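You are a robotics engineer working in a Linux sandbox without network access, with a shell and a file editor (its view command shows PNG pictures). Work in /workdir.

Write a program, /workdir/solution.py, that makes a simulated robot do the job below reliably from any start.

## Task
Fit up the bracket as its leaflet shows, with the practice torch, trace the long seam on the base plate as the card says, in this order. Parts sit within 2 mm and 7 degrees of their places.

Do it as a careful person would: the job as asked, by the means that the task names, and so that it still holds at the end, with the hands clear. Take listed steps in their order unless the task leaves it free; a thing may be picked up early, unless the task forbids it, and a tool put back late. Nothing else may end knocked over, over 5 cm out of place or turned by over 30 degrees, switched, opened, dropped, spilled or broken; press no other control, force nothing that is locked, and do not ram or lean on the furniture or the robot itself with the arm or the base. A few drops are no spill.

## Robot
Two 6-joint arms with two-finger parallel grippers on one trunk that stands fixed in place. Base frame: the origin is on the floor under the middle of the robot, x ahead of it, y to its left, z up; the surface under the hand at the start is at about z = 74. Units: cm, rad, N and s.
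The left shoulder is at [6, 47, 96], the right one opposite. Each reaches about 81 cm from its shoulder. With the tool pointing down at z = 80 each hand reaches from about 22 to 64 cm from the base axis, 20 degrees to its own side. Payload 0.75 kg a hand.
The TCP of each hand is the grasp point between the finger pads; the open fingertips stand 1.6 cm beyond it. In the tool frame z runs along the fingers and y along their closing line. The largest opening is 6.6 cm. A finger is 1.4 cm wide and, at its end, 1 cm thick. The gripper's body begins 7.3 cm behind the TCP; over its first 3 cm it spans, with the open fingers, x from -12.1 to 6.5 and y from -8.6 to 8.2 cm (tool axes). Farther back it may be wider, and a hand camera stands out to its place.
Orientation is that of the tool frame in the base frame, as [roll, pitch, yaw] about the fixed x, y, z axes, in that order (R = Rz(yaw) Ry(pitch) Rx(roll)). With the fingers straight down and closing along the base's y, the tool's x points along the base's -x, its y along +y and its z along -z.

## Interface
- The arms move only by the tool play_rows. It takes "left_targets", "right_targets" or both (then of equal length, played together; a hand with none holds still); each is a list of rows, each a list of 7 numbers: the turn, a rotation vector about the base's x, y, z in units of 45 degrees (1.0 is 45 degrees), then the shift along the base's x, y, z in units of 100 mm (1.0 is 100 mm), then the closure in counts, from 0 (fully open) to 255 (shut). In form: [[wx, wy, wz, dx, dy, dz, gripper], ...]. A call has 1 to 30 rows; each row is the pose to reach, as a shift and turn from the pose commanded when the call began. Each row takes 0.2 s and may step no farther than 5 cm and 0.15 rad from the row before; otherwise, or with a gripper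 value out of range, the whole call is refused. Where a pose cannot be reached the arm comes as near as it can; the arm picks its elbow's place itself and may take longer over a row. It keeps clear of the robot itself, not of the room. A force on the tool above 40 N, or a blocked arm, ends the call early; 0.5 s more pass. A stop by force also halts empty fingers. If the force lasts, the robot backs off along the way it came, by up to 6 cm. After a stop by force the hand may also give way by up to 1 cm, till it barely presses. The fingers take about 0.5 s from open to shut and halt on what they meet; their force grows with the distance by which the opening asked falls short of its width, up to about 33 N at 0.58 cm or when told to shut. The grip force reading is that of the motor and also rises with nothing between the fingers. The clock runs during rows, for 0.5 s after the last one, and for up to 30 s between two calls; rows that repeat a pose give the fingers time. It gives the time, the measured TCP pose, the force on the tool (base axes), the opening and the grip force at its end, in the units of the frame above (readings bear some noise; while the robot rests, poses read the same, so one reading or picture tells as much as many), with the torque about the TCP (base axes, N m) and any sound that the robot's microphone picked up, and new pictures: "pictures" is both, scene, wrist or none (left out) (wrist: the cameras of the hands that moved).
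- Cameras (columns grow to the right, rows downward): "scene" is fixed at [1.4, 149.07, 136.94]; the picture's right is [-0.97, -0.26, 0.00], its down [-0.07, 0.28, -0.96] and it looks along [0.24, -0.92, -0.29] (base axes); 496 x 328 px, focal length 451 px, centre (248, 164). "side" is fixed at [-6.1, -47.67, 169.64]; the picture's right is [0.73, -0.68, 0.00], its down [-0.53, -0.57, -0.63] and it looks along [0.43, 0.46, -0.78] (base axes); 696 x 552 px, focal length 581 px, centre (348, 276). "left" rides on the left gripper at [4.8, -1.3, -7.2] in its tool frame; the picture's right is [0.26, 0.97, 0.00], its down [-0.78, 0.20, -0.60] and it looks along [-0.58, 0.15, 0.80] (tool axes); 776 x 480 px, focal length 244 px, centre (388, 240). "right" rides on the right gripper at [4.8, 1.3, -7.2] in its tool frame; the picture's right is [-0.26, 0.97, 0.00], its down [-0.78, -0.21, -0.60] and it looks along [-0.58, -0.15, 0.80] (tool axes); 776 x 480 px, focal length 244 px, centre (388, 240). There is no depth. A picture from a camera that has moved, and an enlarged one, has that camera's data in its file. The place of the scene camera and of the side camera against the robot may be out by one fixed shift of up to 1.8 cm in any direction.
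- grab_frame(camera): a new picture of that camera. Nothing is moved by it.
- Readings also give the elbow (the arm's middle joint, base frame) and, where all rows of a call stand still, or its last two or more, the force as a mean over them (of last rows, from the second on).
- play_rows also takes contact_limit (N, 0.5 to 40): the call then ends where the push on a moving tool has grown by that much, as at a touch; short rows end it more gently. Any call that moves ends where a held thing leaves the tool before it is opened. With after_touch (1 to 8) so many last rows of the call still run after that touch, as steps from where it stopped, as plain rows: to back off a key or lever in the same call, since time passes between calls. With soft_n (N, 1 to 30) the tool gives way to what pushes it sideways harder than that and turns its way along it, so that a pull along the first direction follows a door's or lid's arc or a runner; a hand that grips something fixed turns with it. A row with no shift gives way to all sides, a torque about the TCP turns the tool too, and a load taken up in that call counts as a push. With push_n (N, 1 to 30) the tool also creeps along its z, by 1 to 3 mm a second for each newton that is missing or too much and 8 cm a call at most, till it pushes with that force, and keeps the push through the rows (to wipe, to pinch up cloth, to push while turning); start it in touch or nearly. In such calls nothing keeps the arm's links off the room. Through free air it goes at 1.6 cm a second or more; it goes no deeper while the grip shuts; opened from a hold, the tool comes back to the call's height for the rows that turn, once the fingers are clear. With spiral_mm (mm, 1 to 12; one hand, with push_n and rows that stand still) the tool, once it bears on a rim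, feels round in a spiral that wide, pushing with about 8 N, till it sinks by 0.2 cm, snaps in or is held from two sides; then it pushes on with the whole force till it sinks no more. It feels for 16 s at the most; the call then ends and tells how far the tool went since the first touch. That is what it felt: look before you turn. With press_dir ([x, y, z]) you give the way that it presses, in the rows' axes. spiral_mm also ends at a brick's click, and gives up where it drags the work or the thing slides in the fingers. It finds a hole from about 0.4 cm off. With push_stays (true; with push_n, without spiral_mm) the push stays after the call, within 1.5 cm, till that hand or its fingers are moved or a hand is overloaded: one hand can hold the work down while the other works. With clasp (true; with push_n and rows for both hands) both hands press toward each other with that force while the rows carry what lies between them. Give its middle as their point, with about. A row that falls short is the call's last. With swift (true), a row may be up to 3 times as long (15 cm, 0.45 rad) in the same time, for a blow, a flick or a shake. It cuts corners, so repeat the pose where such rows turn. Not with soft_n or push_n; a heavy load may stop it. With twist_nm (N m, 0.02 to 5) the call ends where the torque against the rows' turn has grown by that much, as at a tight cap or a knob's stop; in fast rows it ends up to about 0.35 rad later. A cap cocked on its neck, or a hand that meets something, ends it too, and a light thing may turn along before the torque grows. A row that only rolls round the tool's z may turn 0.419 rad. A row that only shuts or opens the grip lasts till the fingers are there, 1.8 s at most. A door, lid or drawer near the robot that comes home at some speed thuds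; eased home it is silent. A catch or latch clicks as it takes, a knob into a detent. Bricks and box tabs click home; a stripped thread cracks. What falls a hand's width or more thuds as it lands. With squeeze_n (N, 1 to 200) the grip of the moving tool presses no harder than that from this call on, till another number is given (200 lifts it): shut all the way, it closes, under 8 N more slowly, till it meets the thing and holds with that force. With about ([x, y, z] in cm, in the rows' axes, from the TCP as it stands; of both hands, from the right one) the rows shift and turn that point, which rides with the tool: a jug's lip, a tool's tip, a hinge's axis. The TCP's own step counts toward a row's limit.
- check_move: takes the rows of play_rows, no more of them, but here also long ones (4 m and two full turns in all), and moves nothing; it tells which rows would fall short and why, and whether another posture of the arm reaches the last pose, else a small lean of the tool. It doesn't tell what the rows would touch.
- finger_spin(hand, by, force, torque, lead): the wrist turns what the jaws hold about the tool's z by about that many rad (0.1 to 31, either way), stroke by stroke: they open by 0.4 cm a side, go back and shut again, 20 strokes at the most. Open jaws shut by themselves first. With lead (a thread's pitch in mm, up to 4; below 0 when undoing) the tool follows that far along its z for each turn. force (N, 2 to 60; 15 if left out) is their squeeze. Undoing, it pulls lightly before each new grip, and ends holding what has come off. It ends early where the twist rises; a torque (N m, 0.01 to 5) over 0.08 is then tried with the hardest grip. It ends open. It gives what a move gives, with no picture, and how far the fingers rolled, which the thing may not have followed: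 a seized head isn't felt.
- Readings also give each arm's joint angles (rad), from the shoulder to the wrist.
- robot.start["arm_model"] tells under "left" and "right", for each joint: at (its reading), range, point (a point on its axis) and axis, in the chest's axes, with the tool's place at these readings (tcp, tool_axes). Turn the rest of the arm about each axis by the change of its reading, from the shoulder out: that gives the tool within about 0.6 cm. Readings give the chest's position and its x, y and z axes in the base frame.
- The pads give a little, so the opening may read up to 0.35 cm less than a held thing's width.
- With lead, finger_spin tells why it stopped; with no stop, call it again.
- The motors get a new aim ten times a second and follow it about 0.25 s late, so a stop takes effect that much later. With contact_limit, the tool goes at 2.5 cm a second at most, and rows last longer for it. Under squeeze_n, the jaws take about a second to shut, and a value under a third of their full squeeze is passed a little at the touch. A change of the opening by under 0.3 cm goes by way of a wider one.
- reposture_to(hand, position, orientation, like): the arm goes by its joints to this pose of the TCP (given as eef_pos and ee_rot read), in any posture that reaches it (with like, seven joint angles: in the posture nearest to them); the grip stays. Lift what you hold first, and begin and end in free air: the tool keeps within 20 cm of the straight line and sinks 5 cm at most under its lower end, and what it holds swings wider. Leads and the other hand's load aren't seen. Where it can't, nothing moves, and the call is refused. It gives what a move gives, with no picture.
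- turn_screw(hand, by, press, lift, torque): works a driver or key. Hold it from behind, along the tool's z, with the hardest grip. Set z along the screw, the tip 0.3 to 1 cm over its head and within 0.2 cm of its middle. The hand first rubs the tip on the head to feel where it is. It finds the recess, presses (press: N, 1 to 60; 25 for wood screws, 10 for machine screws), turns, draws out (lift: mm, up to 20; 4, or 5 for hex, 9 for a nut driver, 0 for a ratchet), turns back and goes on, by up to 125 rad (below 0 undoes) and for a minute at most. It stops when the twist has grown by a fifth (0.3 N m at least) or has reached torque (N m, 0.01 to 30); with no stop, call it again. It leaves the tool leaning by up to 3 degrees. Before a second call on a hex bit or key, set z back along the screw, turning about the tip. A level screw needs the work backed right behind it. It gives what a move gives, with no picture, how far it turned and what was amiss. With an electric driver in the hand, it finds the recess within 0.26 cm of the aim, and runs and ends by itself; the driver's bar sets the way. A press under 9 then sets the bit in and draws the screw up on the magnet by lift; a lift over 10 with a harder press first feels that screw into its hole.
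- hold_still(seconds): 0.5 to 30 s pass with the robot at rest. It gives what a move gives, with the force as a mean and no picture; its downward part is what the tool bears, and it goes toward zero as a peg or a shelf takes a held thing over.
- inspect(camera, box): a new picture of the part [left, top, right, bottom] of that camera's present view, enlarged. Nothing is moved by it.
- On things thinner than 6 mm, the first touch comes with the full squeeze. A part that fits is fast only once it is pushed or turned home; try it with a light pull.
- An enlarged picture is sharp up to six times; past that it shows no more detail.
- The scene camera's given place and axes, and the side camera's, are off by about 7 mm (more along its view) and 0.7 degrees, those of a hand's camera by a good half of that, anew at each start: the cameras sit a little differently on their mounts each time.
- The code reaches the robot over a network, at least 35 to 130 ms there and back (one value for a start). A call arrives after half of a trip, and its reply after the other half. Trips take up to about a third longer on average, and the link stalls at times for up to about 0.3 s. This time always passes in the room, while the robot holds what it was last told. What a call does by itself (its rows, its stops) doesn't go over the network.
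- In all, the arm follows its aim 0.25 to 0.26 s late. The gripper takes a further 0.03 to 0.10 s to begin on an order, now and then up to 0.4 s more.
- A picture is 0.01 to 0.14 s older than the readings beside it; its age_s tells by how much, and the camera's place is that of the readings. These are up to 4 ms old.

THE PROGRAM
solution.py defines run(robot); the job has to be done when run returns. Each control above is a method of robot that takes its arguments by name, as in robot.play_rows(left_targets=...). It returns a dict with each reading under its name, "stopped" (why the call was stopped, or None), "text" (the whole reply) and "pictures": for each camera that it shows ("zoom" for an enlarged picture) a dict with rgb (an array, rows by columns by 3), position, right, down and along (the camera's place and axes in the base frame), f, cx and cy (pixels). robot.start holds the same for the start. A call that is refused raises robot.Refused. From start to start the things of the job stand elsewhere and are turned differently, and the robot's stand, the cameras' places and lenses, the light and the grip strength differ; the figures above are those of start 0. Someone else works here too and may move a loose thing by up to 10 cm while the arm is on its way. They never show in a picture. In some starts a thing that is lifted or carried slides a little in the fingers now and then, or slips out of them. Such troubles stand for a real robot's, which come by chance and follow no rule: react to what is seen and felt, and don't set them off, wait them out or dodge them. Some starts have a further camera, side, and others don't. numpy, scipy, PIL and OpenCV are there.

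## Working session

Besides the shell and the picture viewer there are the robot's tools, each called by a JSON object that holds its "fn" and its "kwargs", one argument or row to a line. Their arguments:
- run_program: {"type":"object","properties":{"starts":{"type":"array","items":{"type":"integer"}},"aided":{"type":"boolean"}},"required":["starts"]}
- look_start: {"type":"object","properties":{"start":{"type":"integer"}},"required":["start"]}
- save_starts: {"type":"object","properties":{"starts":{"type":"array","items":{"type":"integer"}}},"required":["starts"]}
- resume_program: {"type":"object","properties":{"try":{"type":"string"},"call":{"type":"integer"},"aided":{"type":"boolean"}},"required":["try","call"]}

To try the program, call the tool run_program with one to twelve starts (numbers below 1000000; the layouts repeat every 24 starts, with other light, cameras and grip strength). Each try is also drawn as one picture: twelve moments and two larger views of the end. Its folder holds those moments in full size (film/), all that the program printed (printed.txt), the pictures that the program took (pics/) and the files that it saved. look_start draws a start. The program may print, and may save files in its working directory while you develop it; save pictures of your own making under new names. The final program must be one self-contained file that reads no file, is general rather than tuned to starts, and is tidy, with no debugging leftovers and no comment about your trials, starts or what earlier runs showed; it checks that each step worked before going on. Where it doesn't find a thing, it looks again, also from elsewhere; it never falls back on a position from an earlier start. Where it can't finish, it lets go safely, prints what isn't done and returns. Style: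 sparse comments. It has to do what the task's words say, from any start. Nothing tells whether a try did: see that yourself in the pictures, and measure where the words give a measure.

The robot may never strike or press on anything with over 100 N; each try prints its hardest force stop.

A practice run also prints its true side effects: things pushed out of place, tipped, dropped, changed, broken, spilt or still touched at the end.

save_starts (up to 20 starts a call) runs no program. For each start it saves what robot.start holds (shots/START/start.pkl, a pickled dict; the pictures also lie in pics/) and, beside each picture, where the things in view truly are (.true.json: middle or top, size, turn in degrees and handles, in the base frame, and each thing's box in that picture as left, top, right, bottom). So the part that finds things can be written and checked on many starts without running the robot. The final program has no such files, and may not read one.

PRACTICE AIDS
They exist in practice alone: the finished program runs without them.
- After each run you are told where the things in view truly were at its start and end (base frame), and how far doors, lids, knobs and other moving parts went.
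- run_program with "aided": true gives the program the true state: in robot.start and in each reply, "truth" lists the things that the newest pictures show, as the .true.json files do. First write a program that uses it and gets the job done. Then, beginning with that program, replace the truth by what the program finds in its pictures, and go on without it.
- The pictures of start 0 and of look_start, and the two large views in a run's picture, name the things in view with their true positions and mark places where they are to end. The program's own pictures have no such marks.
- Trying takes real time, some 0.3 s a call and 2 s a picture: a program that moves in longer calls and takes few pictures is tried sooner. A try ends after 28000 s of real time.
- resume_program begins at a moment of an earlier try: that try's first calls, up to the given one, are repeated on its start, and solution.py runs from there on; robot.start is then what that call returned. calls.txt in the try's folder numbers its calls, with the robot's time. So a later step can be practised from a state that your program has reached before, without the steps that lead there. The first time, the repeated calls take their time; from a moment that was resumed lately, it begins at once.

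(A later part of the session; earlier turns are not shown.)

```bash
cd /workdir; cat src/g_rig.py src/h_eyes.py src/j_grasps.py
```

```text
# ---------------------------------------------------------------- moving the arms

class Arm:
    """One arm's readings, and the lead that its commands need over its sticking joints."""

    def __init__(self, hand, reply):
        self.hand, self.closure, self.bias, self.sure = hand, 0, np.zeros(6), False
        self.read(reply)
        self.aim = self.q

    def read(self, reply):
        self.pose = pose(reply[self.hand + '_eef_pos'], Rotation.from_euler('xyz', reply[self.hand + '_ee_rot']).as_matrix())
        self.q, self.angles = joints_for(self.hand, self.pose), reply[self.hand + '_joint angles']
        if np.isnan(self.q).any():
            self.q = np.delete(self.angles, 2) * ([-1, 1, 1, -1, 1, -1] if self.hand == 'left' else 1)
        self.width = reply[self.hand + '_width']
        self.force = np.array(reply[self.hand + '_contact_force'])

    def aims_for(self, path, rest, weight):
        """Joint commands, a row each, for a path. At rest they lie amid the friction, where the joints do not creep."""
        path = np.vstack([[self.q] * 3, path] + [path[-1]] * 3 * rest)
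        recent = (path[3:] - path[:-3]) / 3 + path[3:] - path[2:-1]
        aims = [self.aim]
        for aim in path[3:] + joint_lag(self.hand, path[3:], np.tanh(recent / 0.0005), weight) + self.bias:
            shift, turn = gap(*tool_at(self.hand, [aim, aims[-1]]))
            aims.extend(np.linspace(aims[-1], aim, int(max(shift / 4.5, turn / 0.12)) + 2)[1:])
        return np.array(aims[1:])

    def stopped_on(self, aims, why):
        """Work out where a stop left the command."""
        if "row's line" in why:
            row = int(why.split(' row ')[1].split()[0])
            self.aim = np.vstack([self.aim, aims])[row - 1:row + 1].mean(0)
        else:
            self.aim, self.sure = self.q, False


class Rig:
    def __init__(self, robot):
        self.robot, self.belief, self.rng = robot, Belief(), np.random.default_rng(0)
        self.arms = {hand: Arm(hand, robot.start) for hand in HANDS}
        self.things, self.heard = [], []
        self.where = self.belief.where
        for hand, arm in self.arms.items():
            self.belief.unknowns(hand + ' errors', 36)
            self.belief.put(hand, None, arm.pose, *WOBBLE)
            self.belief.rewrite(hand, self.error_map(hand, 1, tool_error(hand, arm.q, np.eye(36)).T))
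            for q in USUAL_POSTURES * ([-1, 1, 1, -1, 1, -1] if hand == 'left' else 1):
                self.belief.measure(self.error_map(hand, 0, tool_error(hand, q, np.eye(36)).T)[3:], np.zeros(3), 0.8)
        self.take_readings(robot.start)

    def error_map(self, hand, keep, F):
        J = np.zeros((6, len(self.belief.P)))
        J[:, self.belief.span[hand]], J[:, self.belief.span[hand + ' errors']] = keep * np.eye(6), F
        return J

    def take_readings(self, reply):
        self.heard += [line for line in reply['text'].splitlines() if line.startswith('heard')]
        for hand, arm in self.arms.items():
            before, wobble = arm.q, self.wobble(hand)
            arm.read(reply)
            keep = self.likeness(before, arm.q) if (before != arm.q).any() else np.ones(6)
            F, F_before = (tool_error(hand, q, np.eye(36)).T for q in (arm.q, before))
            self.belief.fix(hand, None, arm.pose @ nudge(F @ self.belief.values[hand + ' errors'] + keep * wobble))
            self.belief.rewrite(hand, self.error_map(hand, keep, F - keep[:, None] * F_before))
            self.belief.loosen(hand, *np.sqrt(1 - keep[2:4] ** 2) * WOBBLE)
            for k in (-1, 1):
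                self.belief.fix(f'{hand} finger {k}', hand, pose(EY * k * arm.width / 2))

    @staticmethod
    def likeness(a, b):
        return np.exp(-norm(a - b, axis=-1)[..., None] / 0.8) * np.repeat([0.88, 0.99], 3)

    def wobble(self, hand):
        """What is known of the tool's error here, beyond what its parameters tell."""
        arm = self.arms[hand]
        return twist_of(inv(arm.pose) @ self.where(hand)) - tool_error(hand, arm.q, self.belief.values[hand + ' errors'])

    def error_at(self, hand, q):
        wobble = self.likeness(q, self.arms[hand].q) * self.wobble(hand)
        return nudge(tool_error(hand, q, self.belief.values[hand + ' errors']) + wobble)

    def true_pose(self, hand, q):
        return tool_at(hand, q) @ self.error_at(hand, q)

    def joints(self, hand, T, rounds=2):
        """The readings at which the tool truly is at these poses."""
        shape, T = T.shape[:-2], T.reshape(-1, 4, 4)
        q = joints_for(hand, T @ inv(self.error_at(hand, self.arms[hand].q)))
        for _ in range(rounds):
            ok = leeway(q) > -0.3
            q[ok] = joints_for(hand, T[ok] @ inv(self.error_at(hand, q[ok])))
        return q.reshape(shape + (6,))

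    def held(self, hand):
        return next((name for name in self.things if self.belief.parent[name] == hand), None)

    def weight(self, hand):
        return WEIGHT[kind_of(self.held(hand))] if self.held(hand) else 0

    def scenery(self, skip=()):
        return [(STAND, np.eye(4))] + [(shape_of(name), self.where(name)) for name in self.things
                                      if name not in skip and self.belief.parent[name] not in HANDS]

    def arm_bulk(self, hand, skip=(), q=None):
        arm, load = self.arms[hand], self.held(hand)
        T, q = (self.where(hand), arm.q) if q is None else (self.true_pose(hand, q), q)
        bulk = hand_bulk(hand, T, arm.width) + [(LIMB, part) for part in limbs(hand, q)]
        return bulk + ([(shape_of(load), T @ self.where(load, hand))] if load and load not in skip else [])

    def obstacles(self, hand, skip=()):
        return self.scenery(skip) + self.arm_bulk(other(hand), skip)

    def skin(self, hand):
        load, skin = self.held(hand), hand_skin(hand, self.arms[hand].width)
        return np.vstack([skin, apply(self.where(load, hand), SKINS[kind_of(load)])]) if load else skin

    def room(self, hand, q, skin, obstacles, most=2.5, floor=TABLE):
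        """The least clearance of hand and forearm in each of the postures (N, 6)."""
        if len(q) > 400:
            return np.concatenate([self.room(hand, part, skin, obstacles, most, floor) for part in np.array_split(q, 2)])
        T, forearm = self.true_pose(hand, q), limbs(hand, q)[1]
        points = np.concatenate([apply(T, skin), apply(forearm, FOREARM_SKIN)], 1)
        own = apply(inv(forearm) @ T, skin[norm(skin[:, :2], axis=1) > 6])
        own = norm(own - np.clip(own[..., 2:], 0, 26) * EZ, axis=-1) - 3
        doubt = np.r_[ramp(-skin[:, 2], 2, 8) * 0.4, np.zeros(len(FOREARM_SKIN))]
        return np.minimum((distances(points, obstacles, most + 0.4, floor) - doubt).min(1), own.min(1, initial=most) * 3)

    def play(self, hand, path, rest=True, push=0, learn=False, **options):
        """Follow joint readings, one a row, bearing down with the push (N). Gives the last reply."""
        arm = self.arms[hand]
        if not arm.sure:
            self.restate(hand)
        aims = arm.aims_for(path, rest, self.weight(hand) - push)
        for part in np.array_split(aims, len(aims) // 25 + 1):
            start, poses = tool_at(hand, arm.aim), tool_at(hand, part)
            rows = np.c_[rotvec(poses[:, :3, :3] @ start[:3, :3].T) / (np.pi / 4), (poses[:, :3, 3] - start[:3, 3]) / 10,
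                         np.full(len(poses), arm.closure)]
            reply = self.robot.play_rows(**{hand + '_targets': rows.tolist()}, **options)
            self.take_readings(reply)
            if reply['stopped']:
                arm.stopped_on(part, reply['stopped'])
                return reply
            arm.aim = part[-1]
        if rest or learn:
            arm.bias = np.clip(arm.bias + 0.4 * (path[-1] - arm.q), -0.012, 0.012)
        return reply

    def restate(self, hand):
        """Rows count from the commanded pose, which no reading gives: command it outright, where the robot lets it."""
        arm = self.arms[hand]
        aim = arm.q + joint_lag(hand, arm.q, 0, self.weight(hand))
        T = tool_at(hand, aim)
        try:
            self.take_readings(self.robot.reposture_to(
                hand=hand, position=T[:3, 3].tolist(), like=list(arm.angles),
                orientation=Rotation.from_matrix(T[:3, :3]).as_euler('xyz').tolist()))
        except self.robot.Refused:
            return
        arm.aim, arm.bias, arm.sure = aim, np.zeros(6), True

    def line(self, hand, start, goal, step=1.0):
        shift, turn = gap(start, goal)
        return self.joints(hand, between(start, goal, int(max(shift, turn * 25) / step) + 1))

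    def slide(self, hand, goal, step=1.0, **options):
        """Move the tool in a straight line."""
        path = self.line(hand, self.where(hand), goal, step)
        if leeway(path).min() < -0.1:
            raise Trouble(f'the {hand} hand cannot reach there')
        return self.play(hand, sparing(hand, self.arms[hand].q, path, self.weight(hand)), **options)

    def settle(self, hand, goal, point=(0, 0, 0), tolerance=0.05, upright=0.4, tries=6):
        """Creep till that point of the tool is where the goal puts it, its height counting by `upright`."""
        arm, point, weights = self.arms[hand], np.asarray(point, float), np.array([2, 2, 2, 1, 1, upright])
        for attempt in range(tries + 1):
            T = self.where(hand)
            miss = np.r_[rotvec(goal[:3, :3] @ T[:3, :3].T), apply(goal, point) - apply(T, point)]
            if attempt == tries or (norm((miss * weights)[3:]) < tolerance and norm(miss[:3]) < 0.015 + tolerance / 20):
                return norm((miss * weights)[3:])
            J = jacobian(hand, arm.q, point)
            for used in ([3, 4, 5], [0, 3, 4, 5], [0, 2, 3, 4, 5], range(6)):
                step = np.zeros(6)
                step[used] = np.linalg.lstsq(J[:, used] * weights[:, None], miss * weights, rcond=1e-3)[0]
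                left = (miss - J @ step) * weights
                if norm(left[3:]) < 0.6 * tolerance and norm(left[:3]) < 0.02:
                    break
            path = np.linspace(arm.q, arm.q + step, int(norm(miss[3:]) / 0.6 + norm(miss[:3]) / 0.04) + 2)[1:]
            self.play(hand, sparing(hand, arm.q, path, self.weight(hand)))

    def grip(self, hand, opening, **options):
        """Open or shut the fingers, a little at a time."""
        arm = self.arms[hand]
        start = min(arm.width + 0.4 * (opening > arm.width), MOST_OPEN)
        widths = np.linspace(start, min(opening, MOST_OPEN), int(abs(opening - start) / 0.8) + 3)[1:]
        rows = [[0, 0, 0, 0, 0, 0, round(255 * (1 - width / MOST_OPEN))] for width in np.r_[widths, widths[-1]]]
        arm.closure = rows[-1][-1]
        reply = self.robot.play_rows(**{hand + '_targets': rows}, **options)
        self.take_readings(reply)
        return self.arms[hand].width

    def steps(self, hand, a, b):
        shift, turn = gap(*tool_at(hand, [a, b]))
        return np.linspace(a, b, int(max(shift / 2.2, turn / 0.085, abs(a - b).max() / 0.085)) + 2)[1:]

    def route(self, hand, goal, berth=3.0):
        """A path of joint readings to the goal that keeps clear of everything and slows near things, or None."""
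        start, skin, obstacles = self.arms[hand].q, self.skin(hand), self.obstacles(hand)
        ends = self.true_pose(hand, np.array([start, goal]))
        end_room = self.room(hand, np.array([start, goal]), skin, obstacles, berth)

        def clear(path):
            away = norm(self.true_pose(hand, path)[:, None, :3, 3] - ends[:, :3, 3], axis=-1)
            need = np.minimum(berth, (end_room - 0.25 + 0.08 * berth * away).min(1))
            return self.room(hand, path, skin, obstacles, berth) >= need - 1e-3

        ups = [shifted(T, way * d) for T in ends for way in (EZ, -T[:3, 2], unit(SHOULDER[hand] + 25 * EZ - T[:3, 3]))
               for d in (4, 9, 16)]
        blends = start + (goal - start) * self.rng.uniform(0, 1, (90, 6))
        blends += self.rng.normal(size=blends.shape) * [0.3, 0.3, 0.3, 0.3, 0.3, 0.3] - [0, 0.2, 0, 0, 0, 0]
        if shoulder_load(hand, start, self.weight(hand)) > MOST_LIFT:
            folds = self.rng.uniform([-0.1, 0, -0.8, -0.8, -0.4, -0.3], [0.1, 0, 0.1, 0.8, 1.8, 0.3], (150, 6))
            folds = start + folds * self.rng.uniform(0.1, 1, (150, 1)) ** 0.5
            blends = np.vstack([blends, folds, folds[:40] - [0, 0.3, -0.2, 0, 0, 0]])
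        nodes = np.vstack([self.joints(hand, np.array(ups)), blends])
        nodes = nodes[leeway(nodes) > 0]
        nodes = np.vstack([start, goal, nodes[clear(nodes)]])
        lengths = norm((nodes[:, None] - nodes) * [2.5, 2.5, 2, 1, 1, 0.5], axis=-1) + 0.15
        loads = [shoulder_load(hand, nodes[:, None] * (1 - s) + nodes * s, self.weight(hand)) for s in (0, 0.5, 1)]
        lengths += 12 * (np.max(loads, 0) - MOST_LIFT).clip(0) * ramp(nodes[:, None, 1] - nodes[:, 1], 0, 0.03)
        checked = set()
        for _ in range(400):
            before = dijkstra(lengths.T, indices=1, return_predecessors=True)[1]
            if before[0] < 0:
                break
            order = [0]
            while order[-1] != 1:
                order.append(before[order[-1]])
            for a, b in zip(order, order[1:]):
                if (a, b) not in checked and not clear(self.steps(hand, nodes[a], nodes[b])).all():
                    lengths[a, b] = lengths[b, a] = 0
                    break
                checked.add((a, b))
            else:
                path = np.vstack([start] + [self.steps(hand, nodes[a], nodes[b]) for a, b in zip(order, order[1:])])
                room = self.room(hand, path, skin, obstacles, 5)
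                rows = np.r_[0, np.cumsum(5 / np.minimum(room[1:], room[:-1]).clip(1.5, 5))]
                at = np.linspace(0, rows[-1], int(rows[-1]) + 2)[1:]
                return np.stack([np.interp(at, rows, angles) for angles in path.T], 1)
        return self.route(hand, goal, 1.4) if berth > 1.4 else None

    def travel(self, hand, goal):
        path = self.route(hand, goal)
        if path is None:
            raise Trouble(f'no free way for the {hand} arm')
        stopped = self.play(hand, path)['stopped']
        if stopped:
            raise Trouble(f'the {hand} arm was stopped: {stopped}')


# ---------------------------------------------------------------- looking

class Eyes(Rig):
    def __init__(self, robot):
        super().__init__(robot)
        pictures = robot.start['pictures']
        self.lenses = {camera: Picture(camera, pictures[camera]) for camera in HANDS + ('side', 'scene') if camera in pictures}
        for camera, lens in self.lenses.items():
            if camera in HANDS:
                self.belief.put(camera + ' camera', camera, inv(self.arms[camera].pose) @ lens.given, 0.005, 0.35)
            else:
                self.belief.put(camera + ' camera', None, lens.given, 0.009, 0.9)

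    def box_round(self, camera, point, span, eye=None):
        """The part of a camera's view that shows about that many cm round a point, or None."""
        lens = self.lenses[camera]
        local = apply(inv(self.where(camera + ' camera') if eye is None else eye), point)
        if not lens.shows(local, 8):
            return None
        half = lens.size / 2 * np.clip(span * lens.f / local[2] / lens.size[1], 1 / 6, 1)
        middle = np.clip(lens.pixels(local), half, lens.size - half)
        return [int(v) for v in np.r_[middle - half, middle + half]]

    def picture(self, camera, box=None):
        if box is None or box[2] - box[0] > 0.9 * self.lenses[camera].size[0]:
            return Picture(camera, self.robot.grab_frame(camera=camera)['pictures'][camera])
        return Picture(camera, self.robot.inspect(camera=camera, box=box)['pictures']['zoom'])

    def screens(self, camera, step=None):
        """All that may hide something from a camera: name, and shape, pose and margin."""
        def seen(name):
            return self.belief.relative(name, camera + ' camera', step)[0]
        found = [(name, (shape_of(name), seen(name), -0.015)) for name in self.things]
        for hand, arm in self.arms.items():
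            margin = 0.12 if hand == camera else 0.25
            found += [(f'{hand} finger {k}', (FINGERS[k][1], seen(f'{hand} finger {k}'), margin)) for k in (-1, 1)]
            if hand != camera:
                found += [(hand, (PALM[hand], seen(hand), 0.2))]
                found += [(hand, (LIMB, seen(None) @ T, 0)) for T in limbs(hand, arm.q)]
        return found

    def observe(self, picture, names, least=0.5):
        """Fit the named things to a picture, leaving out those that it does not bear out. Gives their shares."""
        shapes = {name: FINGERS[int(name.split()[-1])][0] if 'finger' in name else shape_of(name) for name in names}
        found = {}
        while shapes:
            shares, update = fit(self.belief, picture, shapes, lambda step: self.screens(picture.camera, step), self.rng)
            found.update({name: share for name, (share, _) in shares.items()})
            if not shares:
                break
            worst = min(shares, key=shares.get)
            if found[worst] >= least:
                self.belief.accept(*update)
                break
            del shapes[worst]
        return found

    def look(self, camera, names, point=None, span=12):
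        box = None if point is None else self.box_round(camera, point, span)
        return self.observe(self.picture(camera, box), names) if point is None or box else {}

    def calibrate(self, hand):
        """Find how the hand's camera sits, by the fingers' edges."""
        names = [f'{hand} finger {k}' for k in (-1, 1)]
        self.look(hand, names)
        return self.look(hand, names, apply(self.where(hand), [0, 0, -1]), 6)


# ---------------------------------------------------------------- ways to hold and to lay down each thing

PAD_END, PAD_HALF_WIDTH, BACK_OFF = 1.6, 0.7, 4.0
Grasp = namedtuple('Grasp', 'pose width opening cost')
CENTRE_OF_MASS = {'base': (0, 0, 0), 'web': (0, 0, 2.9), 'gusset': (0.3, 0, 1.9), 'end': (0.2, 0, 2.9),
                  'pin': (0, 0, 1.0), 'torch': (0, 2, 0)}
DEEP, SHALLOW = (2.0, 2.9), (0.42, 0.8, 1.1, 1.45, 2.0)


def box_outline(a0, a1, b0, b1):
    return [(a0, b0), (a1, b0), (a1, b1), (a0, b1)]


# Where the pads can bear: closing axis, middle along it, width, outline in the other two axes, offsets, depths, cost.
PATCHES = {
    'base': [(1, 0, 5.8, box_outline(-11, 11, -0.3, 0.3), (-1.5, -0.9, 0, 0.9, 1.5), SHALLOW, 0),
             (2, 0, 0.6, box_outline(-11, 11, -2.9, 2.9), (0,), (3.2,), 1)],
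    'web': [(1, 0, 0.5, WEB, (-3, -1.5, 0, 1.5, 3), DEEP, 0),
            (2, 3, 6, box_outline(-1, 1, -0.25, 0.25), (0,), SHALLOW[:3], 1)],
    'gusset': [(1, 0, 0.5, GUSSET, (-1.5, -0.75, 0, 0.75, 1.5), (1.5, 2.2), 0),
               (0, 0, 3.7, box_outline(-0.25, 0.25, 0, 1.4), (-1.2, -0.8, 0, 0.8, 1.2), SHALLOW[:3], 1)],
    'end': [(1, 0, 0.5, END_PLATE, (-1.8, -0.9, 0, 0.9, 1.8), DEEP, 0),
            (0, 0, 5.2, box_outline(-0.25, 0.25, 0, 3.4), (-0.7, 0, 0.7), SHALLOW[:3], 1)],
    'pin': [(1, 0, 1.8, box_outline(-0.15, 0.15, 0, 2.3), (-0.35, 0, 0.35), (0.8, 1.1, 1.5, 1.9), 0),
            (1, 0, 0.8, box_outline(-0.15, 0.15, -2, 0), (-2.5, 0, 2.5), (0.9, 1.5), 1)],
    'torch': [(0, 0, 3, box_outline(-5.4, 5.4, -1, 1), (-2.5, 0, 2.5), (1.9, 2.7), 0),
              (2, 0, 3.4, box_outline(-0.8, 0.8, -5.4, 5.4), (-2.5, 0, 2.5), (1.9, 2.7), 0)],
}


def patch_grasps(kind, axis, middle, width, outline, offsets, depths, extra):
    plane, closing = np.delete(np.eye(3), axis, 0), np.eye(3)[axis]
    centre = plane @ CENTRE_OF_MASS[kind]
    low, high, heft = np.min(outline, 0), np.max(outline, 0), 0.12 + WEIGHT[kind] / 7
    points = grid(*(np.arange(a + 0.05, b, 0.1) for a, b in zip(low, high)))
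    sides = ConvexHull(outline).equations
    points = points[(points @ sides[:, :2].T + sides[:, 2]).max(1) < 0] - centre
    for angle, offset, depth in itertools.product(rad(np.arange(0, 360, 15)), offsets, depths):
        along, across = np.array([np.cos(angle), np.sin(angle)]), np.array([-np.sin(angle), np.cos(angle)])
        strip = points[abs(points @ across - offset) < PAD_HALF_WIDTH]
        if not len(strip):
            continue
        tip = (strip @ along).min() + depth
        borne = strip[strip @ along < tip]
        sure = ((borne @ along < tip - 0.2) & (abs(borne @ across - offset) < PAD_HALF_WIDTH - 0.15)).mean()
        lever, moment = norm(borne - borne.mean(0), axis=1).mean(), norm(borne.mean(0)) * heft
        cost = extra + (0.3 + 0.35 * moment) / (lever + 1e-3) + 1.5 * (1 - sure) + (0.5 + heft) * ramp(depth, 2.2, 0.3)
        if cost < 5.2 and len(borne) > 20:
            place = (centre + offset * across + (tip - PAD_END) * along) @ plane + middle * closing
            for flip in (-1, 1):
                yield pose(place, tool_axes(along @ plane, closing * flip)), width, min(width + 1.6, MOST_OPEN), cost


@functools.cache
def grasps_of(kind):
    found = [grasp for patch in PATCHES[kind] for grasp in patch_grasps(kind, *patch)]
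    thing = [(SHAPES[kind], np.eye(4))]
    found = [grasp for grasp in found if all(
        distances(apply(grasp[0], hand_skin(hand, grasp[1] + 0.5)), thing, 1, -99).min() > 0.2 for hand in HANDS)]
    return Grasp(*map(np.array, zip(*found)))


def backed(T, distance=BACK_OFF):
    return T @ pose(-distance * EZ)


def like_poses(kind):
    """The turns that leave a thing looking the same."""
    return spun(EZ, rad(np.arange(0, 360, 20 if kind == 'pin' else 360)))


def lying(kind, R):
    """The thing so turned, on the plane z = 0, with its centre of mass over the origin."""
    T = pose(R=R)
    return shifted(T, -np.r_[apply(T, CENTRE_OF_MASS[kind])[:2], apply(T, SHAPES[kind].corners)[:, 2].min()])


ON_EDGE = [rot(EX * np.pi / 2), rot(-EX * np.pi / 2)]
RESTS = {kind: [lying(kind, R) for R in turns] for kind, turns in {
    'base': [np.eye(3), rot(EX * np.pi)], 'web': ON_EDGE, 'gusset': ON_EDGE, 'end': ON_EDGE,
    'pin': [np.eye(3), rot(EY * np.pi / 2), rot(EX * np.pi)],
    'torch': [rot(EX * rad(13.3)), rot(EY * np.pi / 2), rot(-EY * np.pi / 2)]}.items()}
WORK_SPACE = Shape().solid(grid((-14, 14), (-7, 6), (0, 12)), None)
```

```bash
cd /workdir; cat src/k_plan.py src/m_skills.py
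```

```text
# ---------------------------------------------------------------- planning

HANDOVER, LAY_DOWN, LIFT, LEAST_ROOM = 2.0, 5.0, 3.0, 0.1
Step = namedtuple('Step', 'action hand grasp run')


def with_lift(places, drag=np.zeros(3)):
    return np.stack([places, shifted(places, drag + LIFT * EZ)], -3)


def strain(hand, q, kind, lifts=True):
    """The cost of postures near the joints' limits, or near what the shoulder can lift."""
    cost, ok = np.full(len(q), np.inf), leeway(q) > 0.04
    excess = (shoulder_load(hand, q[ok], WEIGHT[kind]) - MOST_LIFT + 0.6).clip(0)
    cost[ok] = 2 * ramp(leeway(q[ok]), 0.45, 0.04) ** 2 + (2.5 * excess ** 2 if lifts else 0.6 * excess)
    return cost


def squeeze(room):
    return np.where(room > LEAST_ROOM, 1.5 * ramp(room, 0.65, LEAST_ROOM) ** 2, np.inf)


class Planner(Eyes):
    def fits(self, hand, name, grasps, runs, opens=True, lifts=False):
        """The cost of each grasp on each run of places (runs, stations, 4, 4); infinite where it does not fit."""
        run, grasp = np.indices((len(runs), len(grasps.pose))).reshape(2, -1)
        stations = [(0, BACK_OFF)] * opens + [(k, 0) for k in range(runs.shape[1])]
        postures, cost = np.zeros((len(run), 0, 6)), np.zeros(len(run))
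        for k, back in stations:
            tools = runs[run, k] @ backed(grasps.pose[grasp], back)
            q = np.full((len(run), 6), np.nan)
            high = apply(tools, PALM[hand].corners[:16])[..., 2].min(1) > TABLE + 0.5
            q[high] = self.joints(hand, tools[high], 1)
            postures = np.concatenate([postures, q[:, None]], 1)
            cost = np.maximum(cost, strain(hand, q, kind_of(name), lifts and k > 0))
            keep = np.isfinite(cost) & (abs(q - postures[:, -2:][:, 0]).max(1) < 1.2)
            run, grasp, postures, cost = run[keep], grasp[keep], postures[keep], cost[keep]
        obstacles, room = self.scenery([name]), np.ones(len(run))
        for (k, back), q in zip(stations, np.swapaxes(postures, 0, 1)):
            openings = (grasps.opening if opens and k == 0 else grasps.width)[grasp]
            for opening in np.unique(openings):
                some = (openings == opening) & (room > LEAST_ROOM)
                room[some] = np.minimum(room[some], self.room(hand, q[some], hand_skin(hand, opening), obstacles, 1))
        costs = np.full((len(runs), len(grasps.pose)), np.inf)
        costs[run, grasp] = cost + squeeze(room)
        return costs

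    def fits_at(self, hand, name, grasps, places, drag=np.zeros(3)):
        """The same for picking up or laying down at each place; also gives the runs of the best of its like poses."""
        runs = with_lift(places[:, None] @ like_poses(kind_of(name)), drag)
        costs = self.fits(hand, name, grasps, runs.reshape(-1, 2, 4, 4), lifts=True).reshape(runs.shape[:2] + (-1,))
        return costs.min(1), runs[np.arange(len(places))[:, None], costs.argmin(1)]

    def meeting_places(self, name, grasps):
        """Poses in the air for a handover, and each hand's cost for each grasp there."""
        rng = np.random.default_rng(0)
        turns = Rotation.random(500, rng).as_matrix()
        places = pose(rng.uniform([30, -10, 86], [42, 10, 93], (500, 3)), turns) @ pose(-np.array(CENTRE_OF_MASS[kind_of(name)]))
        costs = np.full((2, len(places), len(grasps.pose)), np.inf, 'f4')
        for h, hand in enumerate(HANDS):
            along = turns @ grasps.pose[:, :3, 2].T
            place, grasp = np.nonzero((along[:, 2] < 0.1) & (along[:, 1] * np.sign(SHOULDER[hand][1]) < 0.2))
            tools = places[place] @ grasps.pose[grasp]
            low = apply(tools, PALM[hand].corners)[..., 2].min(1) < TABLE + 10
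            costs[h, place, grasp] = strain(hand, joints_for(hand, backed(tools, BACK_OFF / 2)), kind_of(name)) + 3 * low
        return places, costs

    def free_places(self, name, count=3):
        """Ways to lay a thing on clear parts of the table, away from the jig."""
        kind, obstacles = kind_of(name), self.scenery([name])
        spots = grid(np.arange(32, 56, 2.5), np.arange(-45, 30, 2.5), [TABLE])
        turns = spun(EZ, rad(np.arange(0, 360, 30)))
        places = []
        for rest in RESTS[kind]:
            options = pose(spots)[:, None] @ (turns if kind != 'pin' or abs(rest[2, 2]) < 0.9 else turns[:1]) @ rest
            points = apply(options, SKINS[kind][::len(SKINS[kind]) // 40 + 1])
            room = distances(points, obstacles, 7, 0).min(-1)
            room = np.minimum(room, np.minimum(points[..., 0].min(-1) - 26, 66 - points[..., 0].max(-1)))
            room = np.minimum(room, distances(points, [(WORK_SPACE, self.where('jig'))], 7, 0).min(-1))
            merit = np.where(room > 1, room, -99) - 0.12 * norm(spots[:, :2] - [38, -8], axis=1)[:, None]
            for _ in range(count):
                best = merit.argmax(0)
                places += [options[spot, k] for k, spot in enumerate(best) if merit[spot, k] > -50]
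                merit[norm(spots[:, None] - spots[best], axis=-1) < 15] = -99
        return np.array(places).reshape(-1, 4, 4)

    def liftings(self, name):
        """Ways to take a thing up, as a lean and a drag: the web tips in its slots, the base plate may be drawn nearer."""
        parent = self.belief.parent[name]
        if parent in HANDS:
            return []
        if name == 'web' and parent == 'board':
            return [(lean, np.zeros(3)) for lean in rad([0, -12, 12, -22, 22])]
        drags = np.vstack([ring([0, 0, 0], EZ, length, 12) for length in (4, 8)]) if name == 'base' and not parent else []
        points, obstacles = apply(self.where(name), SKINS[kind_of(name)]), self.scenery([name])
        return [(0, np.zeros(3))] + [(0, drag) for drag in drags if (points + drag)[:, 0].mean() > 28
                                     and distances(points + drag, obstacles, 1, 0).min() > 0.5]

    def plan(self, name, runs, opens=True):
        """The first step on the cheapest way to hold a thing so that it can go along one of the runs, and the cost."""
        kind, holder = kind_of(name), self.belief.parent[name]
        grasps = grasps_of(kind)
        if holder in HANDS:
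            now = self.where(holder, name), self.arms[holder].width, min(self.arms[holder].width + 1.6, MOST_OPEN), 0
            grasps = Grasp(*(np.concatenate([values, [value]]) for values, value in zip(grasps, now)))
        ends = np.array([self.fits(hand, name, grasps, runs, opens) for hand in HANDS])
        finish, cost, first = ends.min(1), np.full((2, len(grasps.pose)), np.inf), {}

        def step(action, h, j, place):
            return Step(action, HANDS[h], Grasp(*(values[j] for values in grasps)), place)

        if holder in HANDS:
            cost[HANDS.index(holder), -1] = 0
            grasps.cost[-1] = np.inf
        for (h, hand), (lean, drag) in itertools.product(enumerate(HANDS), self.liftings(name)):
            wide = grasps._replace(opening=grasps.opening + abs(lean) * 11)
            costs, lifts = self.fits_at(hand, name, wide, self.where(name) @ spun(EX, [lean]), drag)
            offer = np.where(wide.opening <= MOST_OPEN, costs[0] + grasps.cost + abs(lean) * 5 + norm(drag) ** 0.5 / 2, np.inf)
            for j in np.flatnonzero(offer < cost[h]):
                cost[h, j], first[h, j] = offer[j], Step('pick', hand, Grasp(*(values[j] for values in wide)), lifts[0, j])
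        least = (finish + grasps.cost).min()
        guess = grasps.cost + np.minimum(finish, HANDOVER + least)
        waiting = {HANDOVER: np.ones(cost.shape, bool), LAY_DOWN: np.ones(cost.shape, bool)}
        meeting = resting = None
        for _ in range(500):
            total = (cost + finish).min()
            bounds = {price: np.where(open_, cost + price + least, np.inf) for price, open_ in waiting.items()}
            price = min(bounds, key=lambda key: bounds[key].min())
            h, i = np.unravel_index(bounds[price].argmin(), cost.shape)
            if not bounds[price][h, i] < total - 1.0:
                break
            waiting[price][h, i] = False
            if price == HANDOVER:
                places, costs = meeting = meeting or self.meeting_places(name, grasps)
                both = costs[h, :, i, None] + costs[1 - h]
                offer, best = np.full(cost.shape, np.inf), np.tile(both.argmin(0), (2, 1))
                offer[1 - h] = cost[h, i] + price + both.min(0)
                for j in np.array_split(np.flatnonzero(offer[1 - h] + guess[1 - h] < total), 4):
                    offer[1 - h, j] += crowding(HANDS[h], grasps, i, j)
                places = places[best][:, :, None]
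            else:
                if resting is None:
                    spots = self.free_places(name, 2)
                    resting = [self.fits_at(hand, name, grasps, spots) for hand in HANDS]
                both = resting[h][0][:, i, None] + np.array([costs for costs, _ in resting])
                offer, places = cost[h, i] + price + both.min(1), resting[h][1][both.argmin(1), i]
            for k, j in zip(*np.nonzero((offer + guess < total) & (offer + grasps.cost < cost))):
                cost[k, j] = offer[k, j] + grasps.cost[j]
                first[k, j] = first.get((h, i)) or step('pass' if price == HANDOVER else 'lay', k, j, places[k, j])
        h, j = np.unravel_index((cost + finish).argmin(), cost.shape)
        return first.get((h, j)) or step('finish', h, j, runs[ends[h, :, j].argmin()]), (cost + finish).min()


def crowding(hand, grasps, i, others):
    """The cost of the other hand taking these grasps while this hand has grasp i."""
    bulk, room = hand_bulk(hand, grasps.pose[i], grasps.opening[i]), np.ones(len(others))
    for stride, back in ((7, 0), (1, 0), (2, 1.5)):
        for opening in np.unique(grasps.opening[others]):
            some = (grasps.opening[others] == opening) & (room > LEAST_ROOM)
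            skin = hand_skin(other(hand), opening)[::stride]
            gaps = distances(apply(backed(grasps.pose[others[some]], back), skin), bulk, 1.5, -99)
            room[some] = np.minimum(room[some], (gaps - 0.7 * ramp(-skin[:, 2], 0, 7)).min(1))
    return squeeze(room - 0.1)


# ---------------------------------------------------------------- handling

PARKED = {'left': np.array([-0.25, -0.45, 1.9, 0, 1.35, 0]), 'right': np.array([0.25, -0.45, 1.9, 0, 1.35, 0])}
IN_PADS = np.array([[0.15, 1, 0.15], [1, 0.1, 1]])


class Hands(Planner):
    def __init__(self, robot):
        super().__init__(robot)
        self.taken, self.placed = set(), {}

    def park(self, hand):
        if abs(self.arms[hand].q - PARKED[hand]).max() > 0.1:
            self.travel(hand, PARKED[hand])

    def reach(self, hand, T):
        """Travel to a pose, the other arm making way if need be."""
        goal, rival = self.joints(hand, T), other(hand)
        if leeway(goal) < -0.1:
            raise Trouble(f'the {hand} hand cannot reach there')
        if not self.held(rival):
            path = self.steps(hand, self.arms[hand].q, goal)
            if self.room(hand, path, self.skin(hand), [(shape, T) for shape, T in self.arm_bulk(rival)], 4, -99).min() < 4:
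                self.park(rival)
        self.travel(hand, goal)
        self.check_hold(hand)

    def shape_hand(self, hand, opening):
        """Set the opening of an empty hand, away from all that its fingers could touch."""
        skin = np.vstack([hand_skin(hand, width) for width in np.linspace(self.arms[hand].width, opening, 4)])
        if self.room(hand, self.arms[hand].q[None], skin, self.obstacles(hand)) < 0.5:
            self.park(hand)
        self.grip(hand, opening)

    def check_hold(self, hand):
        name = self.held(hand)
        if name and self.arms[hand].width < 0.12:
            self.belief.attach(name, None)
            raise Lost(name)

    def watch(self, hand, points, skip=(), sweep=(), floor=TABLE, stay=True):
        """Bring a free hand to where its camera has a good view of the points, across the other hand's view."""
        arm, middle, count, uniform = self.arms[hand], points.mean(0), 900, self.rng.uniform
        along = unit(unit(middle - SHOULDER[hand]) - uniform(0, 1.2, (count, 1)) ** 2 * EZ + self.rng.normal(size=(count, 3)) * 0.6)
        turns = tool_axes(along, np.cross(EZ, along) + self.rng.normal(size=(count, 3)) * 0.4)
        mount = self.where(hand + ' camera', hand)
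        ahead = mount[:3, 3] + uniform(15, 40, (count, 1)) * (EZ - uniform(0, 0.4, (count, 1)) * EX)
        q = np.vstack([arm.q] * stay + [self.joints(hand, pose(middle, turns) @ pose(-ahead), 1)])
        q = q[leeway(q) > 0.05]
        q = q[self.room(hand, q, hand_skin(hand, MOST_OPEN), self.obstacles(hand) + list(sweep), 5, floor) > 3.5]
        eyes = self.true_pose(hand, q) @ mount
        local, sight = apply(inv(eyes), points), middle - eyes[:, :3, 3]
        seen = self.lenses[hand].shows(local, 15)
        for shape, T in hand_bulk(hand, inv(mount), arm.width)[1:]:
            seen[seen] = ~hidden(local[seen], shape, T, 0)
        for (k, point), (shape, T) in itertools.product(enumerate(points), self.obstacles(hand, skip)):
            seen[:, k] &= ~hidden(eyes[:, :3, 3] - point, shape, shifted(T, -point), -0.05)
        crossing = norm(np.cross(unit(sight), unit(middle - self.where(other(hand) + ' camera')[:3, 3])), axis=1)
        merit = seen.mean(1) ** 2 * (0.5 + crossing) / (norm(sight, axis=1) + 14) * (1 - 0.25 * (q != arm.q).any(1))
        for best in q[np.argsort(-merit)[:3]]:
            if (best == arm.q).all():
                return
            path = self.route(hand, best)
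            if path is not None:
                self.play(hand, path)
                return

    def outline(self, name):
        skin = SKINS.get(kind_of(name), shape_of(name).corners)
        return apply(self.where(name), skin[::len(skin) // 30 + 1])

    def study(self, name, cameras, point=None, span=None):
        """Look at a thing and what is round it. Gives the best share of its edges that was seen."""
        points = self.outline(name)
        point = points.mean(0) if point is None else point
        span = span or np.ptp(points, axis=0).max() + 8
        shares = [self.look(camera, self.things, point, span).get(name) for camera in cameras if camera in self.lenses]
        return max([share for share in shares if share is not None], default=None)

    def find_in_hand(self, name, cameras, **view):
        hand = self.belief.parent[name]
        for turn, shift in ((0.02, 0.08), (0.25, 0.7)):
            self.belief.loosen(name, *IN_PADS * [[turn], [shift]], self.where(hand, name))
            if (self.study(name, cameras, **view) or 0) >= 0.5:
                return
        raise Lost(name)

    def pick(self, name, hand, grasp, run):
        """Take a thing from where it rests, or from the other hand."""
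        giver, like = self.belief.parent[name], inv(self.where(name)) @ run[0]

        def goal():
            return self.where(name) @ like @ grasp.pose

        self.shape_hand(hand, grasp.opening)
        self.reach(hand, backed(goal()))
        if giver in HANDS:
            self.find_in_hand(name, [giver, hand])
        else:
            self.belief.loosen(name, [0, 0, 0.01], [0.1, 0.1, 0.02], pose(R=self.where(name)[:3, :3].T))
            if (self.study(name, [hand]) or 0) < 0.5:
                self.watch(other(hand), self.outline(name), [name])
                if (self.study(name, [other(hand), 'side']) or 0) < 0.5:
                    raise Lost(name)
        back = self.clear_at(hand, name, like @ grasp.pose)
        self.slide(hand, backed(goal(), back))
        self.study(name, [hand, giver])
        self.settle(hand, backed(goal(), back), tolerance=0.15)
        self.slide(hand, goal(), 0.5, contact_limit=18)
        if gap(self.where(hand), goal())[0] > 0.7:
            self.slide(hand, backed(goal()))
            raise Trouble(f'the {hand} hand touched something on its way to the {name}')
        self.settle(hand, goal(), tolerance=0.1, upright=0.7)
        if apply(goal(), FINGER_SKIN)[:, 2].min() < TABLE + 0.25:
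            self.slide(hand, shifted(self.where(hand), -0.2 * EZ), 0.1)
        off = twist_of(inv(self.where(hand)) @ goal()) * [0, 1, 0, 1, 0, 1]
        if abs(self.grip(hand, 0) - grasp.width + 0.1) > 0.35:
            self.let_go(hand, grasp.opening)
            raise Trouble(f'the {hand} hand missed the {name}')
        self.taken.add(name)
        self.placed.pop(name, None)
        drag = (run[-1] - run[0])[:3, 3] * [1, 1, 0]
        if norm(drag) > 1:
            self.slide(hand, shifted(self.where(hand), drag + 0.3 * EZ), 0.5)
        self.belief.put(name, hand, nudge(off) @ inv(grasp.pose), *IN_PADS * [[0.04], [0.15]])
        if giver in HANDS:
            self.steady(hand)
            self.let_go(giver, self.arms[giver].width + 1.6)
        else:
            self.slide(hand, shifted(self.where(hand), LIFT * EZ), 0.6)
        self.check_hold(hand)
        self.find_in_hand(name, [hand, giver])

    def clear_at(self, hand, name, tool):
        """How far behind a grasp the fingertips are clear of the thing."""
        skin = apply(inv(tool), SKINS[kind_of(name)])
        return min(PAD_END + 0.4 - skin[abs(skin[:, 0]) < 1.5, 2].min(initial=1), BACK_OFF)

    def steady(self, hand):
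        """Take up or give up a weight without moving."""
        self.play(hand, self.arms[hand].q[None])

    def let_go(self, hand, opening):
        self.steady(hand)
        self.grip(hand, opening)
        self.slide(hand, backed(self.where(hand)), 0.7)

    def bring(self, name, runs, opens=True):
        """Get a thing into a hand that can take it along one of the runs. Gives the hand and the run."""
        for _ in range(8):
            step, cost = self.plan(name, runs(), opens)
            if not np.isfinite(cost):
                break
            if step.action == 'finish':
                return step.hand, step.run
            holder = self.belief.parent[name]
            if step.action == 'lay':
                self.lay(name, holder, step.run[0])
            elif step.action == 'pass':
                self.reach(holder, step.run[0] @ self.where(holder, name))
                self.pick(name, step.hand, step.grasp, [self.where(name)])
            else:
                self.pick(name, step.hand, step.grasp, step.run)
        raise Trouble(f'no way to bring the {name} to its place')

    def lay(self, name, hand, place):
        self.reach(hand, shifted(place, LIFT * EZ) @ self.where(hand, name))
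        self.watch(other(hand), self.outline(name), [name])
        self.find_in_hand(name, [hand, other(hand)])
        self.slide(hand, shifted(place, 0.5 * EZ) @ self.where(hand, name), 0.5)
        self.settle(hand, shifted(place, 0.5 * EZ) @ self.where(hand, name), tolerance=0.15)
        self.sink(hand, lambda height: shifted(place, height * EZ) @ self.where(hand, name))
        self.belief.put(name, None, place, 0.05, [0.3, 0.3, 0.05])
        self.let_go(hand, self.arms[hand].width + 1.6)

    def enter(self, hand, tool, rim, foot):
        """Take a held thing's foot past the rim of its opening: by the shoulder alone, so that it cannot drift."""
        arm, entry = self.arms[hand], self.joints(hand, tool(rim - 0.05))
        down = np.eye(6)[1] / -jacobian(hand, entry, foot)[5, 1]
        self.settle(hand, self.true_pose(hand, entry - 0.3 * down), foot, 0.05, 0.3)
        note('over', (self.where(hand) - tool(rim))[:3, 3])
        drop = apply(self.where(hand) - tool(rim - 0.25), foot)[2]
        self.play(hand, np.linspace(arm.q, arm.q + drop * down, 6)[1:], rest=False)

    def sink(self, hand, tool, clicks=False):
        """Go on down to height 0, pressing a little where it sticks, and harder where a click is due."""
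        def height():
            return (self.where(hand) - tool(0))[2, 3]

        push = 0
        self.heard.clear()
        for _ in range(16):
            before = height()
            self.slide(hand, tool(max(before - 0.35, -0.2)), 0.12, rest=False, push=push)
            note('sink', push, round(height(), 2), self.arms[hand].force)
            if before - height() < 0.12:
                push += 4
            if self.clicked() or push > (20 if clicks and height() < 1 else 8 if height() > 0.15 else 0):
                return

    def clicked(self):
        return any('snap' in sound or 'click' in sound for sound in self.heard)

    def seat(self, name, seat):
        hand, run = self.bring(name, lambda: self.where(seat.parent) @ seat_runs(name, seat))
        seated, cameras = inv(self.where(seat.parent)) @ run[0], [hand, other(hand), 'side']
        is_pin, corners = kind_of(name) == 'pin', shape_of(name).corners

        def tool(height, away=0.0):
            return self.where(seat.parent) @ shifted(seated, height * EZ + away * seat.away) @ self.where(hand, name)

        self.reach(hand, tool(seat.depth + 2.5, 1.5))
        self.watch(other(hand), apply(run[0] @ inv(self.where(name)), self.outline(name)), [name])
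        self.look(hand, self.things)
        self.find_in_hand(name, cameras)
        self.slide(hand, tool(seat.depth + 0.9, 0.4), 0.6, rest=False)
        for attempt in range(5):
            self.slide(hand, tool(seat.depth + 0.35), 0.2)
            self.find_in_hand(name, cameras[:2])
            self.enter(hand, tool, seat.depth, apply(self.where(name, hand), -seat.depth * EZ * (name != 'base')))
            self.sink(hand, tool, is_pin)
            self.find_in_hand(name, cameras[:2])
            heights = apply(self.where(name, seat.parent) - seated, corners)[:, 2]
            note('down', apply(self.where(name, seat.parent) - seated, corners).mean(0), heights.max(), self.arms[hand].force)
            if heights.max() < (1.0 if is_pin else 0.25):
                break
            self.slide(hand, shifted(self.where(hand), EZ * (seat.depth + 0.6 - heights.min())), 0.3)
        else:
            raise Trouble(f'the {name} does not go in')
        self.belief.attach(name, seat.parent)
        self.placed[name] = seat
        self.let_go(hand, self.arms[hand].width + 1.6)
        self.belief.loosen(name, 0.06, 0.12)
        self.study(name, cameras[:2])
        note('seated', twist_of(inv(seated) @ self.where(name, seat.parent)))
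        if is_pin and not self.clicked():
            self.press(name)

    def press(self, name):
        """Press a pin home with shut fingertips."""
        tilts = [rot(EZ * yaw) @ rot(EY * tilt) @ rot(EX * np.pi) for yaw in rad(np.arange(0, 360, 20)) for tilt in rad([-35, -20, 0, 20, 35])]
        tools = np.array([pose(R=R) @ pose([0.6 * np.sign(R[2, 0].round(2)), 0, -PAD_END]) for R in tilts])

        def top():
            return pose(apply(self.where(name), 2.4 * EZ))

        costs = np.array([self.fits(hand, name, Grasp(tools, *np.zeros((3, len(tools)))), with_lift(top()[None]))[0] for hand in HANDS])
        h, j = np.unravel_index((costs + 2 * tools[:, 2, 2]).argmin(), costs.shape)
        hand = HANDS[h]

        def goal(height):
            return shifted(top() @ tools[j], height * EZ)

        self.shape_hand(hand, 0)
        self.reach(hand, goal(3))
        self.look(hand, self.things)
        self.slide(hand, goal(0.8))
        self.study(name, [hand])
        self.settle(hand, goal(0.5), [0, 0, PAD_END], 0.12)
        self.sink(hand, lambda height: goal(height - 0.5), True)
        self.steady(hand)
        self.slide(hand, goal(3))
        self.belief.loosen(name, 0.05, [0.05, 0.05, 0.4])
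        self.study(name, [hand])
        note('pressed', self.where(name, 'base')[:3, 3])
```

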